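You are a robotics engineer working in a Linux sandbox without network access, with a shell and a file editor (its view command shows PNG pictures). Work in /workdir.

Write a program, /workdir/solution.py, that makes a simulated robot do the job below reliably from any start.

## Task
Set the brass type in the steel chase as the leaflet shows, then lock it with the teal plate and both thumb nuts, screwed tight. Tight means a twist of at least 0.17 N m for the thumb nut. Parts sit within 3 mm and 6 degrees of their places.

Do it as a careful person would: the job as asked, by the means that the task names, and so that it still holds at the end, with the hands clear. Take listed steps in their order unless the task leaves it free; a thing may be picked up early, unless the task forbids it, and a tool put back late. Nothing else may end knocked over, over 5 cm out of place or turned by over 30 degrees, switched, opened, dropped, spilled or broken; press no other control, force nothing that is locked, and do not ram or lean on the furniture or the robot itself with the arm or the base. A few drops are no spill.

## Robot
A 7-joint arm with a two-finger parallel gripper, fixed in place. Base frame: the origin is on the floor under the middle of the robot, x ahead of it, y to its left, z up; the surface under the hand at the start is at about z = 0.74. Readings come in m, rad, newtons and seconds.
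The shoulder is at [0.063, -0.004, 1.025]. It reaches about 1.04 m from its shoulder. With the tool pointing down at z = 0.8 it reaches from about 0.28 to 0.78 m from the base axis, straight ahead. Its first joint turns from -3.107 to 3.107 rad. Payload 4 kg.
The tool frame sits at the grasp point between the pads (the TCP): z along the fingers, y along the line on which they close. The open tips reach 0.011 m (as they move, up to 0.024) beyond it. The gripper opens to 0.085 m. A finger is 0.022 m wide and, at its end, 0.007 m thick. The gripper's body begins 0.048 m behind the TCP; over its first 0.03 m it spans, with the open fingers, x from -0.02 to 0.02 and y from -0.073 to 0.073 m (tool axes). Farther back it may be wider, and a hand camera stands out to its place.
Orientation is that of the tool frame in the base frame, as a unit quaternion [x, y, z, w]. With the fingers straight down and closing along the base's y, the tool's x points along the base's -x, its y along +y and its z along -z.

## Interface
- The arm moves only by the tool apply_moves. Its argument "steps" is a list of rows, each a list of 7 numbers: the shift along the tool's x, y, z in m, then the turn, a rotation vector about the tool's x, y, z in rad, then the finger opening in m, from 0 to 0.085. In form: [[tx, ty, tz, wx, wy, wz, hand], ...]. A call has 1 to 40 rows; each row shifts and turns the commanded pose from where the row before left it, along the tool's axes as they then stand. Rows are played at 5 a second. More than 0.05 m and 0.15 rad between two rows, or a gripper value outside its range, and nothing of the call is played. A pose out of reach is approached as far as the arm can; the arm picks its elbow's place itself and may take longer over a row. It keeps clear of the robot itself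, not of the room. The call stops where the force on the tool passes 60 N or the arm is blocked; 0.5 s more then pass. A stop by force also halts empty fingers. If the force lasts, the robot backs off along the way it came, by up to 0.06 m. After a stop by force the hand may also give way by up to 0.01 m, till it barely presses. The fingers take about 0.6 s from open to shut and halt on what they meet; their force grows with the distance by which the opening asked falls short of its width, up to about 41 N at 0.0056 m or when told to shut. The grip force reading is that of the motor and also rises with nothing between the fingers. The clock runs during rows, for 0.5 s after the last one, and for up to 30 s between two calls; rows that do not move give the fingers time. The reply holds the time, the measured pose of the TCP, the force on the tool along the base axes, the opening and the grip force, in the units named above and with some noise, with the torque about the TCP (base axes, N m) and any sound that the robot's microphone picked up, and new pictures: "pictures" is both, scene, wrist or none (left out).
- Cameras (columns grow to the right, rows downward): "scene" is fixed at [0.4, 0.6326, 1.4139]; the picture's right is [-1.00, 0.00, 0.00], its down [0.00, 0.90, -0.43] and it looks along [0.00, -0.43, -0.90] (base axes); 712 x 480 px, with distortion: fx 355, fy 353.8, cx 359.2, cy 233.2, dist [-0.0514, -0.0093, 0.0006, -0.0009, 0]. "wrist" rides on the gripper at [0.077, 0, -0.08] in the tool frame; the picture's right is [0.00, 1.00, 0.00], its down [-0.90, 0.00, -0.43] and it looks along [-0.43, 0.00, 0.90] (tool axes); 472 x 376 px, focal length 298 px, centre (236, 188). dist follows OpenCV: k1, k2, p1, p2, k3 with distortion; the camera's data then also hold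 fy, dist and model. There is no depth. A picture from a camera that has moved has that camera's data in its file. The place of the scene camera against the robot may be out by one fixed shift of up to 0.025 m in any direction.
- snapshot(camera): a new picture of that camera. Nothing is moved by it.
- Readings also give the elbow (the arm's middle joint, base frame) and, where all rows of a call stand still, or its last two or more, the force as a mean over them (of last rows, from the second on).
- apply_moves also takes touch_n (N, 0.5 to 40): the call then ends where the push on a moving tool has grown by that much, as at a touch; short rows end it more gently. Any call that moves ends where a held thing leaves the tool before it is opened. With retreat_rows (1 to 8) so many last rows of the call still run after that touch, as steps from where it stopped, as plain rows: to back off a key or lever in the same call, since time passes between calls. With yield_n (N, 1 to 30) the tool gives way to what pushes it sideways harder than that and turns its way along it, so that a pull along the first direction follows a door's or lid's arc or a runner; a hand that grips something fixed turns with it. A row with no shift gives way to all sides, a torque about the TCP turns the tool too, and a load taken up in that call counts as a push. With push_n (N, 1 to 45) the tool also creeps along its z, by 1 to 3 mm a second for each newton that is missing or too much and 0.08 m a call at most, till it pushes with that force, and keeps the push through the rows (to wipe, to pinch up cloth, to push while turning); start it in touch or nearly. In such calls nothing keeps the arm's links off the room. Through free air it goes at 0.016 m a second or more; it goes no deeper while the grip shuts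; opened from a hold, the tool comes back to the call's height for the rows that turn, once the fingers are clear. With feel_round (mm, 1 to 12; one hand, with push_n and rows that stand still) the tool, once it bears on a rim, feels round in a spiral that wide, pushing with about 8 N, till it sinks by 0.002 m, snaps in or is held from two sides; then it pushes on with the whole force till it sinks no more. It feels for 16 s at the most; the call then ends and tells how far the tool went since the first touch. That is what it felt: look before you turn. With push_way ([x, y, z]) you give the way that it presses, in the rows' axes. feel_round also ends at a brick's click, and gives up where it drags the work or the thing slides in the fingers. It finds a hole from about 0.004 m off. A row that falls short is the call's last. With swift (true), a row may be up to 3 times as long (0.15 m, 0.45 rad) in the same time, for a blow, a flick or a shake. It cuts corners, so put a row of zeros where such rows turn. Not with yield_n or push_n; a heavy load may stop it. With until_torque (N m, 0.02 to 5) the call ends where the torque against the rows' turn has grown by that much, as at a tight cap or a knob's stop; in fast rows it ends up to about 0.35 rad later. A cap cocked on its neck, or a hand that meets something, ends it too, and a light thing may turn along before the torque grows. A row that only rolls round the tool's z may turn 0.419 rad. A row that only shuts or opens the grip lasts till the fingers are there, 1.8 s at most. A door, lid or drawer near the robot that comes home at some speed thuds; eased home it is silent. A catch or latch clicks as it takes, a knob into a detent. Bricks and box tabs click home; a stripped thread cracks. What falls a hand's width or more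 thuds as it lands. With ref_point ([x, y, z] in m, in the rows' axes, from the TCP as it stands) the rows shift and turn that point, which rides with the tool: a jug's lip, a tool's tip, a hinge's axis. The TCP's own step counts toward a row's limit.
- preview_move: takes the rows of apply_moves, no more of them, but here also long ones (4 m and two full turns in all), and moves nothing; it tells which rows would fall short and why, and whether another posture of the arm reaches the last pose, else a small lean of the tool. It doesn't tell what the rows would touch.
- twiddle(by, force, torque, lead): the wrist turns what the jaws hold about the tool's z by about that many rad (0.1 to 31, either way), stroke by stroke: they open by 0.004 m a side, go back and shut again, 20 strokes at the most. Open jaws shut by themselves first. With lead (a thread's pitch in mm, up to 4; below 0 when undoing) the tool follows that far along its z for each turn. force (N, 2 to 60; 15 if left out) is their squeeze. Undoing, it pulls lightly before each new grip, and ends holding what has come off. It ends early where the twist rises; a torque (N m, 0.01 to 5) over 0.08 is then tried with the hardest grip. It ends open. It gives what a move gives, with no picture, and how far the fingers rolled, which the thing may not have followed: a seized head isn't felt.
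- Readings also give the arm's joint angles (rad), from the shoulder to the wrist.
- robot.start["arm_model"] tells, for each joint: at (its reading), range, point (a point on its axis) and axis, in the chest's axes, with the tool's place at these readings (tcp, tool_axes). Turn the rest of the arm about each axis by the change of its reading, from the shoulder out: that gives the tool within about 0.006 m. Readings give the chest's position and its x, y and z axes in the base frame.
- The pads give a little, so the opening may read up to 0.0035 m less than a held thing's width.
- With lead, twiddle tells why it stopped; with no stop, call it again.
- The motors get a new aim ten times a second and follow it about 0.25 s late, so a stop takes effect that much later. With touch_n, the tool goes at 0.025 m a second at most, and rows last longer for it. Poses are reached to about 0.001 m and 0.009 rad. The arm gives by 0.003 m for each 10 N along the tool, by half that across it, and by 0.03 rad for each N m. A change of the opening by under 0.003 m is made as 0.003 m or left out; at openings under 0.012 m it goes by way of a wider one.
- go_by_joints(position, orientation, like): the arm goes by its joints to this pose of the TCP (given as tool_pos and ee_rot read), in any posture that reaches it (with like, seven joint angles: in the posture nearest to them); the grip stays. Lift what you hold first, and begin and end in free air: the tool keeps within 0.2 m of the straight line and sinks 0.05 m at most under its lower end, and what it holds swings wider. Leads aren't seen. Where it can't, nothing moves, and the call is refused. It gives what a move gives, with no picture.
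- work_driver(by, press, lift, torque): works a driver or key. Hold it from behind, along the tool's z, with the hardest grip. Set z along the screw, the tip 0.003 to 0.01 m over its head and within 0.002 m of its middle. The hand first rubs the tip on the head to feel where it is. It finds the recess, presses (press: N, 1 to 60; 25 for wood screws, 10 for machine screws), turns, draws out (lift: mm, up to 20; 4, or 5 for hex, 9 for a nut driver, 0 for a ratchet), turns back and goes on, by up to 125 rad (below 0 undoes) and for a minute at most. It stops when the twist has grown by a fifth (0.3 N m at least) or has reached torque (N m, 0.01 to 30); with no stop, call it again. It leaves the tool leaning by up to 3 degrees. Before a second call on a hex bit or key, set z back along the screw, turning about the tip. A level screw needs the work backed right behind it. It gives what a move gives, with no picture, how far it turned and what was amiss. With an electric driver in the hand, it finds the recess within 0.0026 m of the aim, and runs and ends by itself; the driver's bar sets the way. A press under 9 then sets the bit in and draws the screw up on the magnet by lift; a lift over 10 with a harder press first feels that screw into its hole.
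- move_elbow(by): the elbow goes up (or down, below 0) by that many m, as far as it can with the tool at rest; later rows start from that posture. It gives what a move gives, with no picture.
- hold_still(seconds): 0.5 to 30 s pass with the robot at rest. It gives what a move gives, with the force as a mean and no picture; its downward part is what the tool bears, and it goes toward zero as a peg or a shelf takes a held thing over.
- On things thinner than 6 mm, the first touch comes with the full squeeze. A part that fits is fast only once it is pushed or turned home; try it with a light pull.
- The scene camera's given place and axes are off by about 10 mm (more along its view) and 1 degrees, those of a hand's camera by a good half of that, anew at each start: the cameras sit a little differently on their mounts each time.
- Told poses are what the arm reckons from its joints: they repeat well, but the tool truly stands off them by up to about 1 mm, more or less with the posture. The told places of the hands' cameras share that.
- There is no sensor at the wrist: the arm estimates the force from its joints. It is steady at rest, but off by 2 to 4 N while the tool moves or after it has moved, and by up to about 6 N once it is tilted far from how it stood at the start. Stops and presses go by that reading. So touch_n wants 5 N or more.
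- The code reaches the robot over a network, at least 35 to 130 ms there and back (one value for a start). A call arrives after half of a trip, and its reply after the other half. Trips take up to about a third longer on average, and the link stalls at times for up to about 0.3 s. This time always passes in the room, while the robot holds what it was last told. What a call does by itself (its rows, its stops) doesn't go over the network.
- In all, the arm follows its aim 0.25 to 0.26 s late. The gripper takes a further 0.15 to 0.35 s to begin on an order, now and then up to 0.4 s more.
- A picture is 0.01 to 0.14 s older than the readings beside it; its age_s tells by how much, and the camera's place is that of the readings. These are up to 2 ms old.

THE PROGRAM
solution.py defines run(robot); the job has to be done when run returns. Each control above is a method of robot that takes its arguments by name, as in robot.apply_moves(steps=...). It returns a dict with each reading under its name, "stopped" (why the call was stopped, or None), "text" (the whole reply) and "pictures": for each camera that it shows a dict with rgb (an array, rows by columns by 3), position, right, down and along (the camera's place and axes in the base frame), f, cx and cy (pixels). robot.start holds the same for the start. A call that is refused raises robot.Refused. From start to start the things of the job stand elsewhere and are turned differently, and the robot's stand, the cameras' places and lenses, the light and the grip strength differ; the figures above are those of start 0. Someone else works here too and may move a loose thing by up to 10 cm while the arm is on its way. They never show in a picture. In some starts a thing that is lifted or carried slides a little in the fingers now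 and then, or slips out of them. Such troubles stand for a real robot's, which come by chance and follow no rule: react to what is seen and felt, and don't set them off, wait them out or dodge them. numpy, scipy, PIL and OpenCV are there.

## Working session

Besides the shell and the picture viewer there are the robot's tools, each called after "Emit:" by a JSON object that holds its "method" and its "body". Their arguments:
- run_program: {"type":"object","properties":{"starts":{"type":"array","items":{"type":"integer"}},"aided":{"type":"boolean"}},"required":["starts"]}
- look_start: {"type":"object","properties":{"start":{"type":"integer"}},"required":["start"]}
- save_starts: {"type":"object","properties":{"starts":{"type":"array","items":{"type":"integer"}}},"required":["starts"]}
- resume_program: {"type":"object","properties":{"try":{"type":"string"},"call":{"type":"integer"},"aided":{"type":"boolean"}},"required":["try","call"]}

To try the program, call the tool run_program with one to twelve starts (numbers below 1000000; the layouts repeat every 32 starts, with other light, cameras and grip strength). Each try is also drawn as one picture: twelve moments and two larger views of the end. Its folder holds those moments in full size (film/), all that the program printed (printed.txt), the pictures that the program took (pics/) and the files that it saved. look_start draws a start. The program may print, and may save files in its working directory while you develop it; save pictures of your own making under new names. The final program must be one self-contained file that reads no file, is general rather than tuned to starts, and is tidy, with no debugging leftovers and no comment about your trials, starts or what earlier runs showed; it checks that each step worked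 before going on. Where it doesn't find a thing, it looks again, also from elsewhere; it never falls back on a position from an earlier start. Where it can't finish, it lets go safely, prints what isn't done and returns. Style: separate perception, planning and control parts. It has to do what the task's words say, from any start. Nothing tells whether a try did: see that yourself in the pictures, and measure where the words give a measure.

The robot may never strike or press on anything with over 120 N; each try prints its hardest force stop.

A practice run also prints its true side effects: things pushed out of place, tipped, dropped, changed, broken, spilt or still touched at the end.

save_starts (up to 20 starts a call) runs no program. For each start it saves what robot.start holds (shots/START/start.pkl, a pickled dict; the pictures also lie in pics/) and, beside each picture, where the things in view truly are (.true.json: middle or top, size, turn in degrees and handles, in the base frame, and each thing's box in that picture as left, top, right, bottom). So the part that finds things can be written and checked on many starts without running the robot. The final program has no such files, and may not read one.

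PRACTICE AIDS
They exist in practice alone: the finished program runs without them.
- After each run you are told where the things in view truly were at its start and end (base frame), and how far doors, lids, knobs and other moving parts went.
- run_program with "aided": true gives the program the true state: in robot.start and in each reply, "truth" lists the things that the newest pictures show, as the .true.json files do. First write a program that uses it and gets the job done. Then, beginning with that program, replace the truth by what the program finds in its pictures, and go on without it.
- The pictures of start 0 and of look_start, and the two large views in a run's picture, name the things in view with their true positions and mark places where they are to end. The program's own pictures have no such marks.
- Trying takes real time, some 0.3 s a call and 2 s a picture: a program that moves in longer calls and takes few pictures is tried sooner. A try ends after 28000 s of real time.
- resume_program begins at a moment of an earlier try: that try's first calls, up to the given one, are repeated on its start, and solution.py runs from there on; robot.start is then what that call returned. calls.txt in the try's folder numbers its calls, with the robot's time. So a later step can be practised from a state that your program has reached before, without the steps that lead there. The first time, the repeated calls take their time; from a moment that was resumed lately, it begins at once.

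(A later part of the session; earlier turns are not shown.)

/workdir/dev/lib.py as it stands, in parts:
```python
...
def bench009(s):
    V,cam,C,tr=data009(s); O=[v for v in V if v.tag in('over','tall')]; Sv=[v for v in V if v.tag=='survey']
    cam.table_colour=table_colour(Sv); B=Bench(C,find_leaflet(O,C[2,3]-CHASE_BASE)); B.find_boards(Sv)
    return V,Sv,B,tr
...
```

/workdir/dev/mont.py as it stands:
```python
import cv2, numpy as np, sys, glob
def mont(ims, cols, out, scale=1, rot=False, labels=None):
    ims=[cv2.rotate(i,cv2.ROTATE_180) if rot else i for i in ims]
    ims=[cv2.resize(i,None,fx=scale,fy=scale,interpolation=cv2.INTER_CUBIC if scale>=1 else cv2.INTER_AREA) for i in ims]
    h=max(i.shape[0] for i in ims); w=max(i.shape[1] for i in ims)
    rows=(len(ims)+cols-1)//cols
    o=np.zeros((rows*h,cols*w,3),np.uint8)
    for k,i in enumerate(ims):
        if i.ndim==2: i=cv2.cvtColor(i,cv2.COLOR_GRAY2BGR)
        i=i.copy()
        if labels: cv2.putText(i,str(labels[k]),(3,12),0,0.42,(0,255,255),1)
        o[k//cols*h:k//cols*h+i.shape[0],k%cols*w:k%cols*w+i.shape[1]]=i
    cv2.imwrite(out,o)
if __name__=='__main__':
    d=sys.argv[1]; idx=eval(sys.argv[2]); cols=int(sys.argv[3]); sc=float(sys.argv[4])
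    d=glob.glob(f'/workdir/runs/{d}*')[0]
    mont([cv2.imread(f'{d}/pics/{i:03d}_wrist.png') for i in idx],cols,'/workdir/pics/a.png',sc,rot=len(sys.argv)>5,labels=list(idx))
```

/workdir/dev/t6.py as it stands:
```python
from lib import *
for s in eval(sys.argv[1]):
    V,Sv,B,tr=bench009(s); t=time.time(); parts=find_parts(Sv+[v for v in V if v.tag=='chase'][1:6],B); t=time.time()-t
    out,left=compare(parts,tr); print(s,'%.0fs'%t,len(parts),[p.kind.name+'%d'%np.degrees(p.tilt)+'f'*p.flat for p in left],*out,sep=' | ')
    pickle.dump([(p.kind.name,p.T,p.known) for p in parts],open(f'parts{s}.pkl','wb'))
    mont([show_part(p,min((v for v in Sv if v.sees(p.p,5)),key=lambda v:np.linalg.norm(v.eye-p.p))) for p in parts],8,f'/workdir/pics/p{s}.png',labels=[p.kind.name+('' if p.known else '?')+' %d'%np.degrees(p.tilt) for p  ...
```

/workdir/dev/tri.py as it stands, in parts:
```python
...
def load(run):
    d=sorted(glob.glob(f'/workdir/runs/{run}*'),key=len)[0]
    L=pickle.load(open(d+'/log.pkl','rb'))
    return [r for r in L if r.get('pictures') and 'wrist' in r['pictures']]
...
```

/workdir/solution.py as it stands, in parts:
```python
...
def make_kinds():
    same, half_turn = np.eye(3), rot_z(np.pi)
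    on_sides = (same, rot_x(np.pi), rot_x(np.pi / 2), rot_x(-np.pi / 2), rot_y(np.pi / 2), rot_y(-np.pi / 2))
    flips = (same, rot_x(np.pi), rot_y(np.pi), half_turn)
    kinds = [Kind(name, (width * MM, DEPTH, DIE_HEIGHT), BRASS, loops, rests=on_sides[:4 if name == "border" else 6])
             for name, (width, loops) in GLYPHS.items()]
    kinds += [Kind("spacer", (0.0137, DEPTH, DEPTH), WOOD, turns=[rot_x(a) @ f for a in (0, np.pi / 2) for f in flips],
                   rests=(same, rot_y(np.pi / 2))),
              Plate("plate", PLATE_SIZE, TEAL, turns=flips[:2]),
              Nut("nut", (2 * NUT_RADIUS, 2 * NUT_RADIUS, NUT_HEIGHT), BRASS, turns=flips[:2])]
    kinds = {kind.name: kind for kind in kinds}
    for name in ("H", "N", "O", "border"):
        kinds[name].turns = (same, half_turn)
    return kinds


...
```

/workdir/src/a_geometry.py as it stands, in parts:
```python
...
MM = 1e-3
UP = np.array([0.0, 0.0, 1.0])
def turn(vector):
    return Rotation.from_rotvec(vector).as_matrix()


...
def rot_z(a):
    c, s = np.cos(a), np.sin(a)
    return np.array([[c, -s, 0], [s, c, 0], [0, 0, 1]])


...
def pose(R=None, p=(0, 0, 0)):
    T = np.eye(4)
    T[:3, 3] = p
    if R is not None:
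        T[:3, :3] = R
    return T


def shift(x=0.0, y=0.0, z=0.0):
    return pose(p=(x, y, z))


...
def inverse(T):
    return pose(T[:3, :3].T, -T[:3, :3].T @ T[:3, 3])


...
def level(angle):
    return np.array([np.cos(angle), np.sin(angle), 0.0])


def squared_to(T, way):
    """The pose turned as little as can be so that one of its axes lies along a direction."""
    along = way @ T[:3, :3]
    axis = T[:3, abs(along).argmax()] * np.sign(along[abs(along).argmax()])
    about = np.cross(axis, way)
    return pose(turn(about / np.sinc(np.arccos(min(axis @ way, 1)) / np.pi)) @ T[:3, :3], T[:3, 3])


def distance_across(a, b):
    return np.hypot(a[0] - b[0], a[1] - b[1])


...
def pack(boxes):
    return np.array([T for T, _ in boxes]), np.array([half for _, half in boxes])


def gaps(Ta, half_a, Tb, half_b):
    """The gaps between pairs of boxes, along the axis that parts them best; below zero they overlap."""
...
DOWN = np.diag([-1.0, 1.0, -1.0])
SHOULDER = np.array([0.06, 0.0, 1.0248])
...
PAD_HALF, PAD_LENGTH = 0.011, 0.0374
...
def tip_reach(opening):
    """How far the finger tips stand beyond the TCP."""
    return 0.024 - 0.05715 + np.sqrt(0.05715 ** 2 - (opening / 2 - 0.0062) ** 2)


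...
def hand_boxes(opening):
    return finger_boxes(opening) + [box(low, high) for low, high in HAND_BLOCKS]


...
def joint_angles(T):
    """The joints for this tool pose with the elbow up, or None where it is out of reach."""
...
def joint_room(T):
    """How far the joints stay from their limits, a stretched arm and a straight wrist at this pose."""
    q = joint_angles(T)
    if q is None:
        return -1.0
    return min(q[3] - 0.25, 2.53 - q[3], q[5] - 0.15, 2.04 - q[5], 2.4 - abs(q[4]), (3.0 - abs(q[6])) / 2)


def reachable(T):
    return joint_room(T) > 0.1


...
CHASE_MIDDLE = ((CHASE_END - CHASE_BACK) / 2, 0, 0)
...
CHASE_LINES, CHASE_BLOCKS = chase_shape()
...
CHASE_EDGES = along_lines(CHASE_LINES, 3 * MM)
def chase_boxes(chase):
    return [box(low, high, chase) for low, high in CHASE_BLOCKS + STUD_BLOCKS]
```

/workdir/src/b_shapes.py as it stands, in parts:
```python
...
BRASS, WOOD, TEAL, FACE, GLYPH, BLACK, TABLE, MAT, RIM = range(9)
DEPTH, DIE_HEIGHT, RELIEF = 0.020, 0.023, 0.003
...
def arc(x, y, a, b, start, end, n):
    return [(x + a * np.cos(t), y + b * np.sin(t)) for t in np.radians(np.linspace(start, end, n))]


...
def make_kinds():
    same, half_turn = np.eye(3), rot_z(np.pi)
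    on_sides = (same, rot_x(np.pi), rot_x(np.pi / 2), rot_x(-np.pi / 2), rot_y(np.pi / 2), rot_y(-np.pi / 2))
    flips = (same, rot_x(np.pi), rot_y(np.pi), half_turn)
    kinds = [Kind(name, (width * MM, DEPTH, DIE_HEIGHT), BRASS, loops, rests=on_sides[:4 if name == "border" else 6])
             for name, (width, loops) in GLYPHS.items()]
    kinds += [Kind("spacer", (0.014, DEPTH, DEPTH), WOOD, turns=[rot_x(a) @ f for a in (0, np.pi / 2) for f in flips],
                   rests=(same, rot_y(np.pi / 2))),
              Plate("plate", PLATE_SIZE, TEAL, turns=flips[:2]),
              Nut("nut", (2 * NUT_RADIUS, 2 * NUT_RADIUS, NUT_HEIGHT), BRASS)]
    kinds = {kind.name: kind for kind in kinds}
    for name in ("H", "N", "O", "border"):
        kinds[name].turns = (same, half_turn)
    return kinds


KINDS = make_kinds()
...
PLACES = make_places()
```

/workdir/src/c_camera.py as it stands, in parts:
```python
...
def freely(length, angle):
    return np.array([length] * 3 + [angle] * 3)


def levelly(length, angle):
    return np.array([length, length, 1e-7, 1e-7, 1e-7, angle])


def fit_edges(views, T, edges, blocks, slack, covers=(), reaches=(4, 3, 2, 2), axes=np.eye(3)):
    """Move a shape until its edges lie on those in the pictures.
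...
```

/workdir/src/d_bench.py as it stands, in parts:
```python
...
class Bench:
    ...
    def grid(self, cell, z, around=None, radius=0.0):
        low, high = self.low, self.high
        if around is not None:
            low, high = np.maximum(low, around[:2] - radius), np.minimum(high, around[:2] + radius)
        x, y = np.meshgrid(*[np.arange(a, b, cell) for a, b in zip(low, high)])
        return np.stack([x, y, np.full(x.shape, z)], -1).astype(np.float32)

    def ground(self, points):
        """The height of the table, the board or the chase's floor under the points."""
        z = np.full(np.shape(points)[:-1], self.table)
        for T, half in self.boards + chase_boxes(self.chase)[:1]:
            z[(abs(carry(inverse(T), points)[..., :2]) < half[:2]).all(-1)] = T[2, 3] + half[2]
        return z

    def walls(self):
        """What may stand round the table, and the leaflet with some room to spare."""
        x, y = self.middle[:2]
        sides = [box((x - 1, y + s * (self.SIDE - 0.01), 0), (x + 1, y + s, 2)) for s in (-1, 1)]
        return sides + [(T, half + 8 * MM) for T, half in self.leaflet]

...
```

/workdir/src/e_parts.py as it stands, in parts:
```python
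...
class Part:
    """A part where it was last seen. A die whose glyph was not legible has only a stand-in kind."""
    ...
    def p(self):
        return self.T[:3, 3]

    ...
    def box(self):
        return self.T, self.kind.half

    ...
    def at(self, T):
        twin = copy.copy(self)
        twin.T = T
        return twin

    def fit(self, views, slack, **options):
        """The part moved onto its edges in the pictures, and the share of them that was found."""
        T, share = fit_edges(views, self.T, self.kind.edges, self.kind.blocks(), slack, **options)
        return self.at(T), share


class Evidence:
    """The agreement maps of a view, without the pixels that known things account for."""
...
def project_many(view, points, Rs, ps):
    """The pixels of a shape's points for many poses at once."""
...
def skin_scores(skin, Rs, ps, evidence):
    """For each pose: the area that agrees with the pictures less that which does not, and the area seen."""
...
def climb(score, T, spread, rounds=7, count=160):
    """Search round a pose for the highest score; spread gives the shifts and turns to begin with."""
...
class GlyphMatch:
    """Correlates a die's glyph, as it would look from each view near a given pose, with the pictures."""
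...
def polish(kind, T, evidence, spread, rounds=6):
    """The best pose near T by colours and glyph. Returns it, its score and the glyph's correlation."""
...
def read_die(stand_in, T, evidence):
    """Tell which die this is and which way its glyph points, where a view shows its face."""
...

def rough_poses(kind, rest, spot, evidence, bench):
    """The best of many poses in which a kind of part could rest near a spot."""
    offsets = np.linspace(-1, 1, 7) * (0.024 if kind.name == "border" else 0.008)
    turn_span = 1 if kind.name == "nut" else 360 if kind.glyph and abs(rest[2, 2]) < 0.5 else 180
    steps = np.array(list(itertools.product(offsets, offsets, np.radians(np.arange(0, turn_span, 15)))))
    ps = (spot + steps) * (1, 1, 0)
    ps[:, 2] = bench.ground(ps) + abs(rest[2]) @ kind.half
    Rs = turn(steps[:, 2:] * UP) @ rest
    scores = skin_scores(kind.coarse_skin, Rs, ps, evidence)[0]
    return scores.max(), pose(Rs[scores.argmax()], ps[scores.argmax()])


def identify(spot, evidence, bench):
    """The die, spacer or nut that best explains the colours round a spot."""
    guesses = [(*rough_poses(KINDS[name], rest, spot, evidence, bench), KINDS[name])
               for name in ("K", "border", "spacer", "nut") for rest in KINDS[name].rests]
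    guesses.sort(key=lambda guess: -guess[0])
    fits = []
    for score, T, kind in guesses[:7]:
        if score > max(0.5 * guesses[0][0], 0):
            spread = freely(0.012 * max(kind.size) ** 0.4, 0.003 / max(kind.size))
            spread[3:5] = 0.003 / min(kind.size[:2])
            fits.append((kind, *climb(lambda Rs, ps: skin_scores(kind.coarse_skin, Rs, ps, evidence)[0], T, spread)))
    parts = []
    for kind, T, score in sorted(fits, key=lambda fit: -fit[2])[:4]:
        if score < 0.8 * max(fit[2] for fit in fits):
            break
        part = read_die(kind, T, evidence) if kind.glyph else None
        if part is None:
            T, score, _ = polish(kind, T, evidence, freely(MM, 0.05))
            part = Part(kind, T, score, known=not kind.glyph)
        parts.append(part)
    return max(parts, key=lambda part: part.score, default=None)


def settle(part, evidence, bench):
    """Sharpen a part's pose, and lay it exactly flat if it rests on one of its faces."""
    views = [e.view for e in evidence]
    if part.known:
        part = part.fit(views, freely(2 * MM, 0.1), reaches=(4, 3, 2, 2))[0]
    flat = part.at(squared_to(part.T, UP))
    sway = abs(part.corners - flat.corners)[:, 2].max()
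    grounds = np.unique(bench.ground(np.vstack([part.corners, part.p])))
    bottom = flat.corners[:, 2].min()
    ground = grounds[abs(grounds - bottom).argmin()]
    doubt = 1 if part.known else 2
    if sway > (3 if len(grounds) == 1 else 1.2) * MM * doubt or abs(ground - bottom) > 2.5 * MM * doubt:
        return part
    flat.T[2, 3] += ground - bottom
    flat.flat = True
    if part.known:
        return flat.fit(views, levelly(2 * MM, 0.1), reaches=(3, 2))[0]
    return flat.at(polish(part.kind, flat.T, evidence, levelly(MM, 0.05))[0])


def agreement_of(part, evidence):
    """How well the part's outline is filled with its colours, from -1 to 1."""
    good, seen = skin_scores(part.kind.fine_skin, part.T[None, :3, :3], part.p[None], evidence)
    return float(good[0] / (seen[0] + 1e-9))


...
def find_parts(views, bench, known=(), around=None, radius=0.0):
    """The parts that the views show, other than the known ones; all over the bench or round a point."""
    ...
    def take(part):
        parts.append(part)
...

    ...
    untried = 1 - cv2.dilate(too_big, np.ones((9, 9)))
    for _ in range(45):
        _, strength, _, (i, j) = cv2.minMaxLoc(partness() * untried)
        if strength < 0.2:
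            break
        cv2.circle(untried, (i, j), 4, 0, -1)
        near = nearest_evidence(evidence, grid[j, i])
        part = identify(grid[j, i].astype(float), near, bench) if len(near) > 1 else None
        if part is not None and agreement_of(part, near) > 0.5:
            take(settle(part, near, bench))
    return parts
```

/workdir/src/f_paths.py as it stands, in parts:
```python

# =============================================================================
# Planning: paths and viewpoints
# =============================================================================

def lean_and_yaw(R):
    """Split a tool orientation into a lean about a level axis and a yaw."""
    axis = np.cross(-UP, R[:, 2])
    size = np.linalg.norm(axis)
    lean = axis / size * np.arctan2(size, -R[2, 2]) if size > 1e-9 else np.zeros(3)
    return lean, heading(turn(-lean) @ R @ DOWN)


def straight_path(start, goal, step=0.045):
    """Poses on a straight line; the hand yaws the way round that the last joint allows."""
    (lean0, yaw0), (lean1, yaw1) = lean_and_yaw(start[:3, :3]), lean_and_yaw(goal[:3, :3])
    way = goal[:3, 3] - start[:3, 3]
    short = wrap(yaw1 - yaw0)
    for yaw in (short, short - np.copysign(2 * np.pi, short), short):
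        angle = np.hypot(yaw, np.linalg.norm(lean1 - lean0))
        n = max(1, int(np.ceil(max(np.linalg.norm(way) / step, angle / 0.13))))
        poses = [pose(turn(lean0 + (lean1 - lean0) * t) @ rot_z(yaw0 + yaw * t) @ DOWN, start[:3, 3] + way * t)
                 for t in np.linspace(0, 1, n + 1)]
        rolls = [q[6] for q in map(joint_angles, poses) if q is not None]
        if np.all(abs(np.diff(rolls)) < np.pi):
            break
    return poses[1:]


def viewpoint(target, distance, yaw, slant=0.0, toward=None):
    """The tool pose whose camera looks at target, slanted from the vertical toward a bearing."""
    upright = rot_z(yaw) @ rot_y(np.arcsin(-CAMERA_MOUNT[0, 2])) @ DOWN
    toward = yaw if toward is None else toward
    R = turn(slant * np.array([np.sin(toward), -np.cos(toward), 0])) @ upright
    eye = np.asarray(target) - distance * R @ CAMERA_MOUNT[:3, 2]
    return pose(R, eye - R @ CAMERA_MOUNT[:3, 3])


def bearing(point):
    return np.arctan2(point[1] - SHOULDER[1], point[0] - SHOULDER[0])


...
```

View /workdir/pics/a.png

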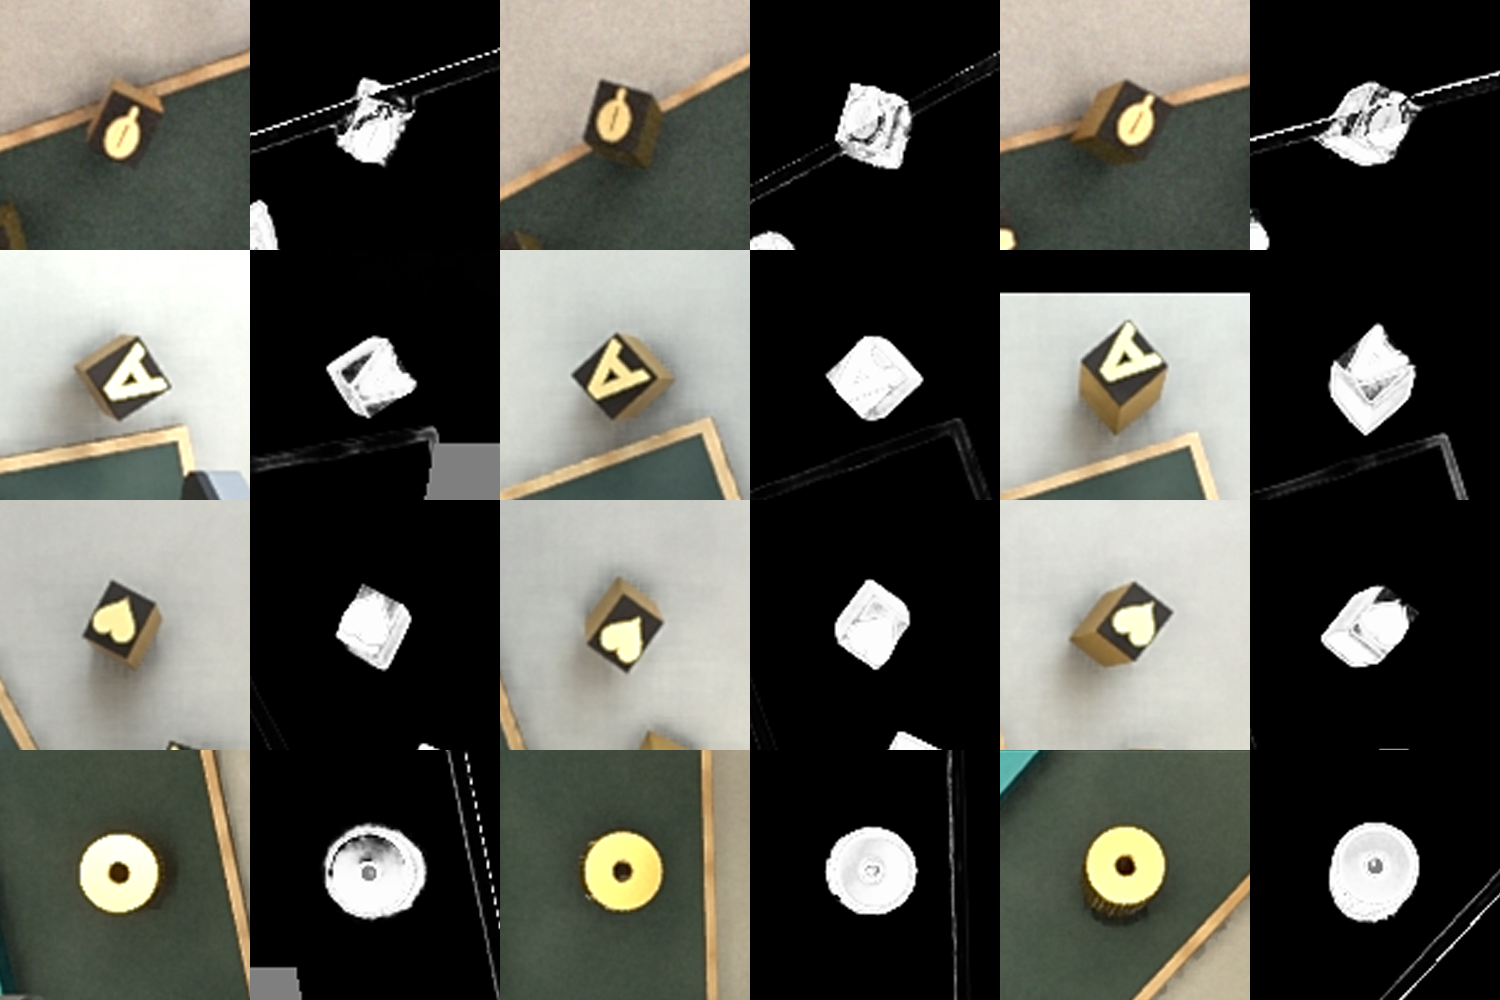

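```bash
cd /workdir; cat > dev/ed.py <<'E'
def sub(f,a,b,n=1):
    f='/workdir/'+f; s=open(f).read(); assert s.count(a)>=1,(f,a); s=s.replace(a,b) if n==0 else s.replace(a,b,n); open(f,'w').write(s)
def between(f,a,b,new):
    f='/workdir/'+f; s=open(f).read(); i=s.index(a); j=s.index(b,i) if b else len(s); open(f,'w').write(s[:i]+new+s[j:])
def append(f,new):
    open('/workdir/'+f,'a').write(new)
E
cd dev; python3 - <<'E'
from ed import *
f='src/e_parts.py'
between(f,"    parts = []\n    for kind, T, score in sorted(fits","def settle(",'''    parts = []
    for kind, T, score in sorted(fits, key=lambda fit: -fit[2])[:4]:
        if score < 0.8 * max(fit[2] for fit in fits):
            break
        part = read_die(kind, T, evidence) if kind.glyph else None
        if part is None and kind.name != "nut":
            T, score, _ = polish(kind, T, evidence, freely(MM, 0.05))
            part = Part(kind, T, score, known=not kind.glyph)
        parts += [part] if part else []
    best = max(parts, key=lambda part: part.score, default=None)
    if best is None or not best.known:
        return read_nut(next(T for _, T, kind in guesses if kind.name == "nut"), evidence) or best
    return best


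''')
sub(f,"def rough_poses(",'''def read_nut(T, evidence):
    """The nut near this pose if the pictures show its dark bore in a bright ring, else None."""
    kind, views = KINDS["nut"], [e.view for e in evidence]
    ring = [(x, y, kind.half[2]) for r in (1.2, 5.5, 8.5) for x, y in arc(0, 0, r * MM, r * MM, 0, 315, 8)]

    def contrast(Rs, ps):
        lights = [cv2.remap(v.light, *project_many(v, np.array(ring), Rs, ps), cv2.INTER_LINEAR) for v in views]
        return np.mean([1 - light[:, :8].mean(1) / (np.sort(light[:, 8:])[:, :4].mean(1) + 1) for light in lights], 0)

    T = climb(lambda Rs, ps: skin_scores(kind.coarse_skin, Rs, ps, evidence)[0], T, freely(3 * MM, 0.15))[0]
    T, score, _ = polish(kind, T, evidence, freely(MM, 0.05))
    T = climb(lambda Rs, ps: np.minimum(contrast(Rs, ps), 0.7) - 30 * np.linalg.norm(ps - T[:3, 3], axis=1),
              T, np.array([MM] * 3 + [0] * 3), 4)[0]
    nut, share = Part(kind, T, score).fit(views, freely(2 * MM, 0.1), reaches=(5, 4, 3, 2))
    return nut if share > 0.35 and contrast(nut.T[None, :3, :3], nut.p[None])[0] > 0.5 else None


def rough_poses(''')
sub(f,'''        if part is not None and agreement_of(part, near) > 0.5:
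            take(''','''        if part is not None and agreement_of(part, near) > (0.2 if part.known and part.kind.material == BRASS else 0.45):
            take(''')
append(f,'''

def track(part, view, bench):
    """The part as one more picture shows it, or None if it is no longer there."""
    evidence = [Evidence(view, bench)]
    if not part.known:
        return part if agreement_of(part, evidence) > 0.3 else None
    seen, share = part.fit([view], levelly(MM, 0.03), reaches=(5, 4, 3, 2))
    return seen if share > 0.35 and agreement_of(seen, evidence) > 0.15 else None


class World:
    """The bench, the loose parts on it and the places in the chase that are filled."""

    def __init__(self, bench):
        self.bench = bench
        self.loose = []
        self.filled = []

    @property
    def chase(self):
        return self.bench.chase

    def fitted(self):
        return [Part(kind, self.chase @ T) for kind, T in self.filled]

    def update(self, views, around=None, radius=0.0):
        """Replace what was known round a point, or all over the bench, by what the views show."""
        stay = [part for part in self.loose if around is not None and distance_across(part.p, around) > radius]
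        found = find_parts(views, self.bench, stay + self.fitted(), around, radius)
        for part in found:
            part.handled = any(old.handled and distance_across(old.p, part.p) < 0.012 for old in self.loose)
        self.loose = stay + found

    def part_at(self, point, radius):
        near = [part for part in self.loose if distance_across(part.p, point) < radius]
        return min(near, key=lambda part: distance_across(part.p, point), default=None)

    def track_chase(self, view, held):
        """Refit the chase to a picture that is taken close over it. Returns whether it is still there."""
        covers = [(part.T, part.kind.half + 1.5 * MM) for part in self.fitted() + self.loose + held]
        middle = shift(*CHASE_MIDDLE)
        points, ways, numbers = CHASE_EDGES
        blocks = [np.array(block) - CHASE_MIDDLE for block in CHASE_BLOCKS]
        T, share = fit_edges([view], self.chase @ middle, (points - CHASE_MIDDLE, ways, numbers), blocks,
                             levelly(MM, 0.003), covers, (5, 4, 3, 2, 2))
        if share > 0.5:
            self.bench.chase = T @ inverse(middle)
        return share > 0.5
''')
E
(python3 t6.py 0,1,9,11,15 > o1.txt 2>&1 &  python3 t6.py 17,18,27,45,62 > o2.txt 2>&1; wait); cat o1.txt o2.txt
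```

```text
0 | 13s | 20 | ['plate2', 'border0f', 'nut27', 'nut20'] | T->K? d[-0.5  0.5 -1.7] yaw 91 tilt 170/90
1 | 15s | 21 | ['plate0f', 'border0f', 'nut0f', 'nut0f', 'K78'] | H->K? d[-2.1  2.  -1.1] yaw 91 tilt 90/90
9 | 13s | 20 | ['plate0f', 'nut0f', 'nut0f', 'border0f'] | T->K? d[0.4 0.7 1.1] yaw 2 tilt 180/90
11 | 13s | 20 | ['plate0f', 'K90f', 'nut0f', 'border0f'] | spacer->spacer d[-0.6  0.8 -1.8] yaw 4 tilt 21/21 | heart->heart d[-1.8  0.8 -1.2] yaw 3 tilt 0/0 | star->K? d[-2.2  1.5 -0.5] yaw 15 tilt 90/90
15 | 12s | 20 | ['plate3', 'nut0f', 'border0f', 'nut0f']
17 | 14s | 20 | ['plate0f', 'nut0f', 'nut0f', 'border0f'] | star->K? d[0.4 1.1 1.7] yaw 1 tilt 180/90
18 | 11s | 20 | ['plate0f', 'border7', 'nut0f', 'nut0f']
27 | 13s | 21 | ['plate0f', 'border0f', 'nut11', 'nut17', 'nut16'] | spacer->spacer d[-0.3  0.7 -0.7] yaw 1 tilt 0/90
45 | 14s | 21 | ['plate4', 'border90f', 'border0f', 'nut17', 'nut0f', 'border179f'] | MISSING K [0.719 0.311 0.749] | N->K? d[ 1.  -0.6  1.7] yaw 84 tilt 180/90 | border->border? d[-0.1 -2.9  0.2] yaw 0 tilt 90/90
62 | 13s | 20 | ['plate0f', 'border8', 'nut12', 'K165']
```

```bash
cd /workdir/dev; python3 - <<'E'
from ed import *
f='src/e_parts.py'
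between(f,"def read_nut(","def rough_poses(",'''def read_nut(spot, evidence, bench):
    """The nut near a spot if the pictures show its dark bore in a bright ring, else None."""
    kind, views = KINDS["nut"], [e.view for e in evidence]
    rings = np.array([(x, y, 0) for r in (1.8, 4.8, 8) for x, y in arc(0, 0, r * MM, r * MM, 0, 315, 8)])

    def contrast(Rs, ps):
        lights = [cv2.remap(v.light, *project_many(v, rings, Rs, ps), cv2.INTER_LINEAR) for v in views]
        ratios = [light[:, :8].mean(1) / (np.sort(light[:, 8:])[:, :4].mean(1) + 1) for light in lights]
        return 1 - np.minimum(ratios, 1.5).mean(0)

    span = np.arange(-12, 12.1, 1.2) * MM
    ps = (*spot[:2], bench.table) + np.array(list(itertools.product(span, span, np.arange(11, 32, 3) * MM)))
    start = pose(p=ps[contrast(np.tile(np.eye(3), (len(ps), 1, 1)), ps).argmax()])
    top, score = climb(contrast, start, np.array([MM] * 3 + [0] * 3), 4)
    if score < 0.45:
        return None
    leans = [np.zeros(3)] + [0.33 * level(a) for a in np.radians(np.arange(0, 360, 60))]
    guesses = [Part(kind, top @ pose(turn(lean)) @ shift(z=-kind.half[2])) for lean in leans]
    nut, share = max((guess.fit(views, freely(2 * MM, 0.15)) for guess in guesses), key=lambda fit: fit[1])
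    return nut if share > 0.35 else None


''')
between(f,"    parts = []\n    for kind, T, score in sorted(fits","def settle(",'''    parts = []
    fits = sorted(((score - doubt_of(kind, T, evidence), kind, T) for kind, T, score in fits), key=lambda fit: -fit[0])
    for score, kind, T in fits[:4]:
        if score < fits[0][0] - 0.4 * abs(fits[0][0]):
            break
        part = read_die(kind, T, evidence) if kind.glyph else None
        if part is None:
            T, score, _ = polish(kind, T, evidence, freely(MM, 0.05))
            part = Part(kind, T, score, known=not kind.glyph)
        parts.append(part)
    best = max(parts, key=lambda part: part.score - doubt_of(part.kind, part.T, evidence), default=None)
    if best is None or not best.known:
        return read_nut(spot if best is None else best.p, evidence, bench) or best
    return best


''')
sub(f,'''    """The die, spacer or nut that best explains the colours round a spot."""
    guesses = [(*rough_poses(KINDS[name], rest, spot, evidence, bench), KINDS[name])
               for name in ("K", "border", "spacer", "nut") for rest in KINDS[name].rests]''','''    """The die, spacer or nut that best explains the pictures round a spot."""
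    guesses = [(*rough_poses(KINDS[name], rest, spot, evidence, bench), KINDS[name])
               for name in ("K", "border", "spacer") for rest in KINDS[name].rests]''')
sub(f,'''1 if kind.name == "nut" else 360''','360')
sub(f,"def identify(",'''def doubt_of(kind, T, evidence):
    """What a guess has to make up for by its size alone."""
    return 0.4 * skin_scores(kind.coarse_skin, T[None, :3, :3], T[None, :3, 3], evidence)[1, 0]


def identify(''')
E
(python3 t6.py 0,1,9,11,15 > o1.txt 2>&1 &  python3 t6.py 17,18,27,45,62 > o2.txt 2>&1; wait); cat o1.txt o2.txt
```

```text
0 | 13s | 20 | ['plate2', 'border0f', 'nut27', 'nut20'] | T->K? d[-0.5  0.5 -1.7] yaw 91 tilt 170/90 | U->K? d[-0.  -0.2  1.6] yaw 7 tilt 180/90
1 | 15s | 20 | ['plate0f', 'border0f', 'nut0f', 'nut0f'] | H->K? d[-0.6  0.8  1.2] yaw 179 tilt 180/90
9 | 13s | 20 | ['plate0f', 'nut0f', 'nut0f', 'border0f'] | T->K? d[0.4 0.7 1.1] yaw 2 tilt 180/90 | heart->K? d[-0.6  0.6  3.1] yaw 92 tilt 180/90
11 | 13s | 21 | ['plate0f', 'nut19', 'nut0f', 'border0f', 'nut0f'] | spacer->spacer d[-0.6  0.8 -1.8] yaw 4 tilt 21/21 | heart->heart d[-1.8  0.8 -1.2] yaw 3 tilt 0/0 | star->K? d[-0.2  2.6  0.3] yaw 92 tilt 90/90
15 | 11s | 20 | ['plate3', 'nut0f', 'border0f', 'nut0f']
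17 | 14s | 20 | ['plate0f', 'nut0f', 'nut0f', 'border0f'] | star->K? d[0.4 1.1 1.7] yaw 1 tilt 180/90
18 | 12s | 20 | ['plate0f', 'border7', 'nut0f', 'nut0f']
27 | 13s | 20 | ['plate0f', 'border0f', 'nut0f', 'nut34'] | spacer->spacer d[-0.3  0.7 -0.7] yaw 1 tilt 0/90
45 | 12s | 20 | ['plate4', 'border0f', 'nut29', 'nut0f'] | N->K? d[-1.2  0.1  1.7] yaw 4 tilt 180/90 | border->border? d[-0.1 -2.9  0.2] yaw 0 tilt 90/90
62 | 13s | 20 | ['plate0f', 'border8', 'nut27', 'nut0f']
```

```bash
cd /workdir/dev; python3 - <<'E'
from ed import *
f='src/e_parts.py'
sub(f,'''        if part is not None and agreement_of(part, near) > (0.2 if part.known and part.kind.material == BRASS else 0.45):
            take(settle(part, near, bench))''','''        if part is None or any(np.linalg.norm(part.p - other.p) < 0.011 for other in [*known, *parts]):
            continue
        if agreement_of(part, near) > (0.2 if part.known and part.kind.material == BRASS else 0.45):
            take(settle(part, near, bench))''')
between(f,"def track(",None,'''def confirm(part, views, bench, others, slack, axes=np.eye(3)):
    """The part as fresh pictures show it near where it is thought to be, or None if it is not there."""
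    evidence = [Evidence(view, bench) for view in views]
    if not part.known:
        return part if agreement_of(part, evidence) > 0.3 else None
    covers = [other.box for other in others if np.linalg.norm(other.p - part.p) < 0.1]
    seen, share = part.fit(views, slack, covers=covers, reaches=(6, 4, 3, 2), axes=axes)
    match = GlyphMatch(part.kind, seen.T, evidence) if part.kind.glyph else None
    if match and match.terms:
        good = match(seen.T[None, :3, :3], seen.p[None])[0] > 0.65
    else:
        good = share > 0.35 and agreement_of(seen, evidence) > 0.2
    return seen if good else None


class World:
    """The bench, the loose parts on it and the numbers of the places in the chase that are filled."""

    def __init__(self, bench):
        self.bench = bench
        self.loose = []
        self.filled = set()

    @property
    def chase(self):
        return self.bench.chase

    def in_place(self, number):
        kind, T = PLACES[number]
        return Part(kind, self.chase @ T)

    def fitted(self):
        return [self.in_place(number) for number in sorted(self.filled)]

    def parts(self, without=None):
        return [part for part in self.loose if part is not without] + self.fitted()

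    def update(self, views, around=None, radius=0.0):
        """Replace what was known round a point, or all over the bench, by what the views show."""
        stay = [part for part in self.loose if around is not None and distance_across(part.p, around) > radius]
        found = find_parts(views, self.bench, stay + self.fitted(), around, radius)
        for part in found:
            part.handled = any(old.handled and distance_across(old.p, part.p) < 0.012 for old in self.loose)
        self.loose = stay + found

    def part_at(self, point, radius):
        near = [part for part in self.loose if distance_across(part.p, point) < radius]
        return min(near, key=lambda part: distance_across(part.p, point), default=None)

    def refit_chase(self, views, slack, held=()):
        """Move the chase onto its edges in fresh pictures. Returns whether they were found."""
        covers = [(part.T, part.kind.half + 1.5 * MM) for part in [*self.parts(), *held]]
        middle = shift(*CHASE_MIDDLE)
        points, ways, numbers = CHASE_EDGES
        blocks = [np.array(block) - CHASE_MIDDLE for block in CHASE_BLOCKS]
        T, share = fit_edges(views, self.chase @ middle, (points - CHASE_MIDDLE, ways, numbers), blocks,
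                             slack, covers, (6, 4, 3, 2, 2))
        if share > 0.5:
            self.bench.chase = T @ inverse(middle)
        return share > 0.5
''')
sub('src/b_shapes.py','''NUT_HEIGHT), BRASS)]''','''NUT_HEIGHT), BRASS,
                  turns=[rot_z(a) for a in np.radians(np.arange(0, 360, 20))])]''')
f='src/f_paths.py'
sub(f,'''def lean_and_yaw(R):''','''# The hand and what it holds travel this high over the table, above all that lies on it.
HOVER = 0.048


class Obstacles:
    """Boxes to keep clear of."""

    def __init__(self, boxes):
        self.T, self.half = pack(boxes)

    def distances(self, points):
        """From each point to each box."""
        local = np.einsum("bji,abj->abi", self.T[:, :3, :3], points[:, None] - self.T[:, :3, 3])
        return np.linalg.norm(np.maximum(abs(local) - self.half, 0), axis=2)

    def clearances(self, T, shapes, most=0.01):
        """How far each box is from the shapes that ride on pose T, up to most."""
        poses, halves = T @ shapes[0], shapes[1]
        a, b = np.nonzero(self.distances(poses[:, :3, 3]) < np.linalg.norm(halves, axis=1)[:, None] + most)
        out = np.full(len(self.T), most)
        np.minimum.at(out, b, gaps(poses[a], halves[a], self.T[b], self.half[b]))
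        return out

    def clearance(self, T, shapes):
        return self.clearances(T, shapes).min()


def air_limits(world):
    """What bounds the room in which the hand travels."""
    bench = world.bench
    return Obstacles([bench.top(HOVER - 6 * MM), *bench.walls(), *(part.box for part in world.loose)])


def hand_shapes(opening, held=None):
    """The boxes of the hand and of what it holds, in the tool's frame."""
    return pack(hand_boxes(opening) + ([held.box] if held else []))


def lowest(T, shapes):
    poses = T @ shapes[0]
    return (poses[:, 2, 3] - (abs(poses[:, 2, :3]) * shapes[1]).sum(1)).min()


def lifted(T, shapes, world):
    """The pose straight above T at which the hand may travel."""
    T = shift(z=max(0.0, world.bench.table + HOVER - lowest(T, shapes))) @ T
    limits = air_limits(world)
    for rise in np.arange(0, 0.05, 0.005):
        if limits.clearance(shift(z=rise) @ T, shapes) > 5 * MM:
            return shift(z=rise) @ T
    return T


def lean_and_yaw(R):''')
append(f,'''

def plan_route(start, goal, shapes, world):
    """Waypoints of a free way between two poses in the air, or None."""
    limits = air_limits(world)
    allowed = min(0.0, limits.clearance(start, shapes) - MM)
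    room = min(0.03, joint_room(start) - 0.01)
    ends = [start[:3, 3], goal[:3, 3]]
    way = bearing(np.mean(ends, 0))
    hub = pose(rot_z(way + np.pi) @ DOWN, SHOULDER * (1, 1, 0) + 0.46 * level(way) + (world.bench.table + 0.17) * UP)

    def works(route):
        poses = [start]
        for waypoint in route:
            poses += straight_path(poses[-1], waypoint, 0.03)
        if any(joint_room(T) < room or joint_angles(T) is None for T in poses[1:]):
            return False
        steps = np.diff([joint_angles(T) for T in poses[1:]], axis=0)
        return np.all(abs(steps) < 0.7) and all(limits.clearance(T, shapes) > allowed for T in poses[1:])

    for by_hub, (rise, inward) in itertools.product((False, True), ((0, 0), (0.03, 0), (0.06, 0.03), (0.12, 0.08))):
        first, last = [pose(p=rise * UP - inward * level(bearing(T[:3, 3]))) @ T for T in (start, goal)]
        route = [first] * (rise > 0) + [hub] * by_hub + [last] * (rise > 0) + [goal]
        if works(route):
            return route
    return None
''')
open('/workdir/src/g_grasps.py','w').write('''

# =============================================================================
# Planning: grasps and places to put things down
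# =============================================================================

# How high over a part's foot the finger tips hold it on its way into the chase.
TYPE_HOLD, PLATE_HOLD, NUT_HOLD = 0.011, 0.0058, 0.0035


class Grasp:
    """A part's pose, the tool's pose in its frame, its width between the pads and the jaws' spare room."""

    def __init__(self, part, tips, R, width, cost=0.0):
        self.part, self.width, self.cost = part, width, cost
        self.tool = pose(R, tips - tip_reach(width) * R[:, 2])
        self.spare = 0.012 if part.known else 0.015

    @property
    def goal(self):
        return self.part.T @ self.tool

    @property
    def opening(self):
        return self.width + self.spare

    @property
    def held(self):
        """The part in the tool's frame."""
        return self.part.at(inverse(self.tool))


def surroundings(world, without=None):
    """All that the hand may not touch near the table: the loose parts come first, the flat ground last."""
    bench = world.bench
    return Obstacles([part.box for part in world.parts(without)] + chase_boxes(world.chase) + bench.walls()
                     + [(T, half + (MM, MM, 0)) for T, half in bench.boards] + [bench.top()])


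def approach(T):
    """The way that leads out of a grasp at T: as steeply up as the pads allow."""
    back = UP - (UP @ T[:3, 1]) * T[:3, 1]
    return back / np.linalg.norm(back)


def grasp_room(grasp, T, obstacles):
    """The least room round the hand as it comes to T and shuts."""
    return min(obstacles.clearance(T, hand_shapes(grasp.opening)), obstacles.clearance(T, hand_shapes(grasp.width)),
               obstacles.clearance(pose(p=0.015 * approach(T)) @ T, hand_shapes(grasp.opening)))


def can_take(grasp, obstacles):
    """Whether the hand gets to the grasp, with narrower jaws if need be."""
    if not reachable(grasp.goal) or not reachable(shift(z=0.045) @ grasp.goal):
        return False
    for narrower in (0.0, 0.005):
        grasp.spare -= narrower
        if grasp_room(grasp, grasp.goal, obstacles) > 1.3 * MM:
            return True
    grasp.spare += narrower
    return False


def fitting_grasps(part):
    """The grasps from straight above with which a part that stands flat can go into its place."""
    kind, grasps = part.kind, []
    half = kind.half
    if kind.name == "plate":
        holds, spin, width = [(0, y, PLATE_HOLD) for y in (0, -0.01, 0.01)], np.pi / 2, kind.size[0]
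    elif kind.name == "nut":
        holds, spin, width = [(0, 0, NUT_HOLD)], 0.0, kind.size[0]
    else:
        shifts = (0, -0.012, 0.012) if kind.name == "border" else (max(0.0, PAD_HALF + 1.2 * MM - half[0]),)
        holds, spin, width = [(x, 0, TYPE_HOLD) for x in shifts], 0.0, DEPTH
    for T, hold, side in itertools.product(part.poses(), holds, (0, np.pi)):
        if part.flat and part.known and T[2, 2] > 0.99:
            grasps.append(Grasp(part.at(T), hold - half[2] * UP, rot_z(spin + side) @ DOWN, width,
                                100 * np.hypot(*hold[:2]) + 0.3 * (side > 0)))
    return grasps


def plan_fitting(part, place, world, obstacles):
    """The best grasp that takes the part straight to a place in the chase, or None."""
    grasps = [grasp for grasp in fitting_grasps(part)
              if reachable(world.chase @ place @ grasp.tool) and can_take(grasp, obstacles)]
    return min(grasps, default=None, key=lambda grasp: (
        grasp.cost - 100 * grasp.spare - 300 * min(grasp_room(grasp, grasp.goal, obstacles), 3 * MM)
        - 3 * min(joint_room(grasp.goal), 0.3)))


def pad_cover(kind, tips, R):
    """The area of the part's side that a pad covers, and how far its middle is from the part's."""
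    low, high = kind.body
    across = np.nonzero(abs(R[:, 1]) < 0.5)[0]
    cells = (np.indices((12, 12)).reshape(2, -1).T + 0.5) / 12
    if kind.name == "nut":
        low, high = (-0.006, -0.006, low[2]), (0.006, 0.006, high[2])
    low, high = np.array(low), np.array(high)
    window = np.maximum(low, tips - 0.03)[across], np.minimum(high, tips + 0.03)[across]
    points = np.zeros((len(cells), 3))
    points[:, across] = window[0] + cells * (window[1] - window[0])
    local = (points - tips) @ R
    under = (abs(local[:, 0]) < PAD_HALF - MM) & (local[:, 2] < -0.5 * MM) & (local[:, 2] > -0.03)
    if not under.any():
        return 0.0, 0.0
    return under.mean() * np.prod(window[1] - window[0]), np.linalg.norm(points[under].mean(0))


def loose_grasps(part):
    """Grasps across any two faces that stand about upright, with the hand leaning along them."""
    kind, grasps = part.kind, []
    twins = [part.at(T) for T in part.poses()[:9]] if kind.name == "nut" else [part]
    axes = (1,) if kind.name == "nut" else [k for k in range(3) if kind.size[k] < 0.06]
    thin = min(kind.size) < 0.013
    sideways = (0,) if kind.name == "nut" else (0, -4, 4, -8, 8) + (-15, 15) * (max(kind.size) > 0.04)
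    for twin, axis, sign in itertools.product(twins, axes, (-1, 1)):
        y, up = sign * np.eye(3)[axis], twin.T[2, :3]
        if abs(y @ up) > 0.72:
            continue
        down = -squared_to(twin.T, UP)[2, :3].round()
        if abs(down @ y) > 0.5:
            continue
        for lean, deep, aside in itertools.product(np.radians((0, -12, 12, -22, 22, -32, 32, -40, 40, -50, 50, -58, 58, -68, 68)),
                                                   (6, 3, 0.5, -2, -4), sideways):
            z = turn(lean * y) @ down
            R = np.c_[np.cross(y, z), y, z]
            tips = (deep * z + aside * R[:, 0]) * MM
            area, offset = pad_cover(kind, tips, R)
            if area > (45 if thin else 90) * MM ** 2:
                cost = 80 * MM ** 2 / min(area, 220 * MM ** 2) + 50 * offset + 0.4 * (axis == 2) + 0.3 * (axis != 1)
                grasps.append(Grasp(twin, tips, R, kind.size[axis], cost))
    return grasps


def free_spots(part, world):
    """Level spots within easy reach that have room for the part and the hand, the best first."""
    bench = world.bench
    radius = np.linalg.norm(np.sort(part.kind.half)[1:])
    spots = bench.grid(0.012, 0.0).reshape(-1, 3).astype(float)
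    spots[:, 2] = bench.ground(spots)
    away = spots - bench.middle
    reach = np.hypot(*(spots - SHOULDER)[:, :2].T)
    good = (away[:, 0] > 0.05 + radius - bench.FRONT) & (away[:, 0] < 0.13) & (abs(away[:, 1]) < 0.42)
    good &= (reach > 0.38) & (reach < 0.66)
    for angle in np.radians(np.arange(0, 360, 30)):
        good &= bench.ground(spots + (radius + 0.008) * level(angle)) == spots[:, 2]
    spots, reach = spots[good], reach[good]
    things = Obstacles([other.box for other in world.parts(part)] + chase_boxes(world.chase))
    room = things.distances(spots + 0.01 * UP).min(1) - radius
    costs = -4 * np.minimum(room, 0.06) + 0.3 * np.linalg.norm(spots - part.p, axis=1) + 0.6 * abs(reach - 0.53)
    chosen = []
    for k in np.argsort(costs):
        if room[k] > 0.012 and len(chosen) < 14 and all(distance_across(spots[k], s) > 0.035 for s in chosen):
            chosen.append(spots[k])
    return chosen


def standing_on(part, down):
    """The part at the origin's level, with one of its own directions pointing down."""
    R = Rotation.align_vectors([-UP], [down])[0].as_matrix()
    twin = part.at(pose(R, abs(down) @ part.kind.half * UP))
    twin.flat = twin.handled = True
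    return twin


def plan_move(part, world, is_wanted, only_turn=False):
    """A grasp and a free spot for a part, stood more upright where that can be done.

    is_wanted judges the part as it would then lie. Returns the grasp and that part, or None.
    """
    obstacles = surroundings(world, part)
    now = -squared_to(part.T, UP)[2, :3].round()
    faces = [down for down in np.vstack([np.eye(3), -np.eye(3)]) if (part.known or part.handled)
             and down @ now == 0 and standing_on(part, down).uprightness > standing_on(part, now).uprightness]
    grasps = [grasp for grasp in loose_grasps(part) if reachable(grasp.goal)]
    spots, takeable = free_spots(part, world), {}
    for downs in [faces] + [[now]] * (not only_turn):
        options = []
        for grasp, down in itertools.product(grasps, downs):
            rest = standing_on(grasp.part, down)
            T = rest.T @ grasp.tool
            floor = lowest(T, hand_shapes(grasp.width))
            if floor > 1.5 * MM and abs(T[2, 1]) < 0.1:
                lean = np.arccos(-T[2, 2]) ** 2 + np.arccos(-grasp.goal[2, 2]) ** 2
                options.append((grasp.cost + lean - 200 * min(floor, 3 * MM) - 3 * min(joint_room(grasp.goal), 0.25),
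                                grasp, rest))
        tried = 0
        for _, grasp, rest in sorted(options, key=lambda option: option[0]):
            if grasp not in takeable:
                takeable[grasp] = can_take(grasp, obstacles)
            if not takeable[grasp] or tried > 12:
                continue
            tried += 1
            for spot in spots:
                ends = [rest.at(pose(rot_z(yaw), spot) @ rest.T) for yaw in np.radians(np.arange(0, 360, 20))]
                ends.sort(key=lambda end: -joint_room(end.T @ grasp.tool) + 0.1 * abs(
                    (joint_angles(end.T @ grasp.tool) if reachable(end.T @ grasp.tool) else np.zeros(7))[6]))
                for end in ends:
                    T = end.T @ grasp.tool
                    if joint_room(T) > 0.15 and grasp_room(grasp, T, obstacles) > 1.3 * MM and is_wanted(end):
                        return grasp, end
    return None


def plan_rearranging(part, place, world):
    """A move that brings a part nearer to the state in which it can go into its place, or None."""
    obstacles = surroundings(world, part)

    def is_wanted(end):
        if not end.known:
            return True
        if end.uprightness == 1:
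            return plan_fitting(end, place, world, obstacles) is not None
        trial = copy.copy(world)
        trial.loose = [other for other in world.loose if other is not part] + [end]
        return plan_move(end, trial, lambda _: True, only_turn=True) is not None

    return plan_move(part, world, is_wanted)


def plan_clearing(part, world):
    """A move for one of the part's neighbours that makes room round it, or None."""
    neighbours = [other for other in world.loose
                  if other is not part and Obstacles([part.box]).clearances(np.eye(4), pack([other.box]), 0.04)[0] < 0.03]
    for other in sorted(neighbours, key=lambda other: distance_across(other.p, part.p)):
        move = plan_move(other, world, lambda end: distance_across(end.p, part.p) > 0.08)
        if move is not None:
            return other, move
    return None
''')
E
cat > t18.py <<'E'
from lib import *
for s in eval(sys.argv[1]):
    V,Sv,B,tr=bench009(s); W=World(B); W.update(Sv); pickle.dump((B,[(p.kind.name,p.T,p.known,p.flat) for p in W.loose]),open(f'world{s}.pkl','wb'))
E
cat >> lib.py <<'E'
def world009(s):
    B,P=pickle.load(open(f'/workdir/dev/world{s}.pkl','rb')); W=World(B)
    for n,T,k,f in P: p=Part(KINDS[n],T,0,k); p.flat=f; W.loose.append(p)
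    return W
E
cat > t19.py <<'E'
from lib import *
for s in eval(sys.argv[1]):
    W=world009(s); out=[]
    for p in W.loose:
        place=next(T for k,T in PLACES if k is p.kind); t=time.time()
        g=plan_fitting(p,place,W,surroundings(W,p))
        if g: continue
        if not p.known and p.uprightness==0: p.known=True
        m=plan_rearranging(p,place,W)
        d='NONE' if m is None else '%d>%d lean %d>%d ax%d sp%d'%(p.uprightness,m[1].uprightness,np.degrees(np.arccos(-m[0].goal[2,2])),np.degrees(np.arccos(min(1,-(m[1].T@m[0].tool)[2,2]))),abs(m[0].tool[:3,1]).argmax(),m[0].spare*1000)
        out.append(f"{p.kind.name} r{np.hypot(p.p[0]-.06,p.p[1]):.2f} t{np.degrees(p.tilt):.0f}: {d} {time.time()-t:.1f}s")
    print(s,*out,sep='\n    ')
E
(python3 t18.py 0,1,9,11,15 > o1.txt 2>&1 &  python3 t18.py 17,18,27,45,62 > o2.txt 2>&1; wait); cat o1.txt o2.txt
(python3 t19.py 0,1,9,11,15 > o1.txt 2>&1 &  python3 t19.py 17,18,27,45,62 > o2.txt 2>&1; wait); cat o1.txt o2.txt
```

```text
Traceback (most recent call last):
  File "/workdir/dev/t19.py", line 9, in <module>
    m=plan_rearranging(p,place,W)
  File "/workdir/src/g_grasps.py", line 218, in plan_rearranging
    return plan_move(part, world, is_wanted)
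  File "/workdir/src/g_grasps.py", line 175, in plan_move
    grasps = [grasp for grasp in loose_grasps(part) if reachable(grasp.goal)]
                                 ~~~~~~~~~~~~^^^^^^
  File "/workdir/src/g_grasps.py", line 115, in loose_grasps
    sideways = (0,) if kind.name == "nut" else (0, -4, 4, -8, 8) + (-15, 15) * (max(kind.size) > 0.04)
                                                                   ~~~~~~~~~~^~~~~~~~~~~~~~~~~~~~~~~~~
TypeError: can't multiply sequence by non-int of type 'numpy.bool'
Traceback (most recent call last):
  File "/workdir/dev/t19.py", line 9, in <module>
    m=plan_rearranging(p,place,W)
  File "/workdir/src/g_grasps.py", line 218, in plan_rearranging
    return plan_move(part, world, is_wanted)
  File "/workdir/src/g_grasps.py", line 175, in plan_move
    grasps = [grasp for grasp in loose_grasps(part) if reachable(grasp.goal)]
                                 ~~~~~~~~~~~~^^^^^^
  File "/workdir/src/g_grasps.py", line 115, in loose_grasps
    sideways = (0,) if kind.name == "nut" else (0, -4, 4, -8, 8) + (-15, 15) * (max(kind.size) > 0.04)
                                                                   ~~~~~~~~~~^~~~~~~~~~~~~~~~~~~~~~~~~
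TypeError: can't multiply sequence by non-int of type 'numpy.bool'
```

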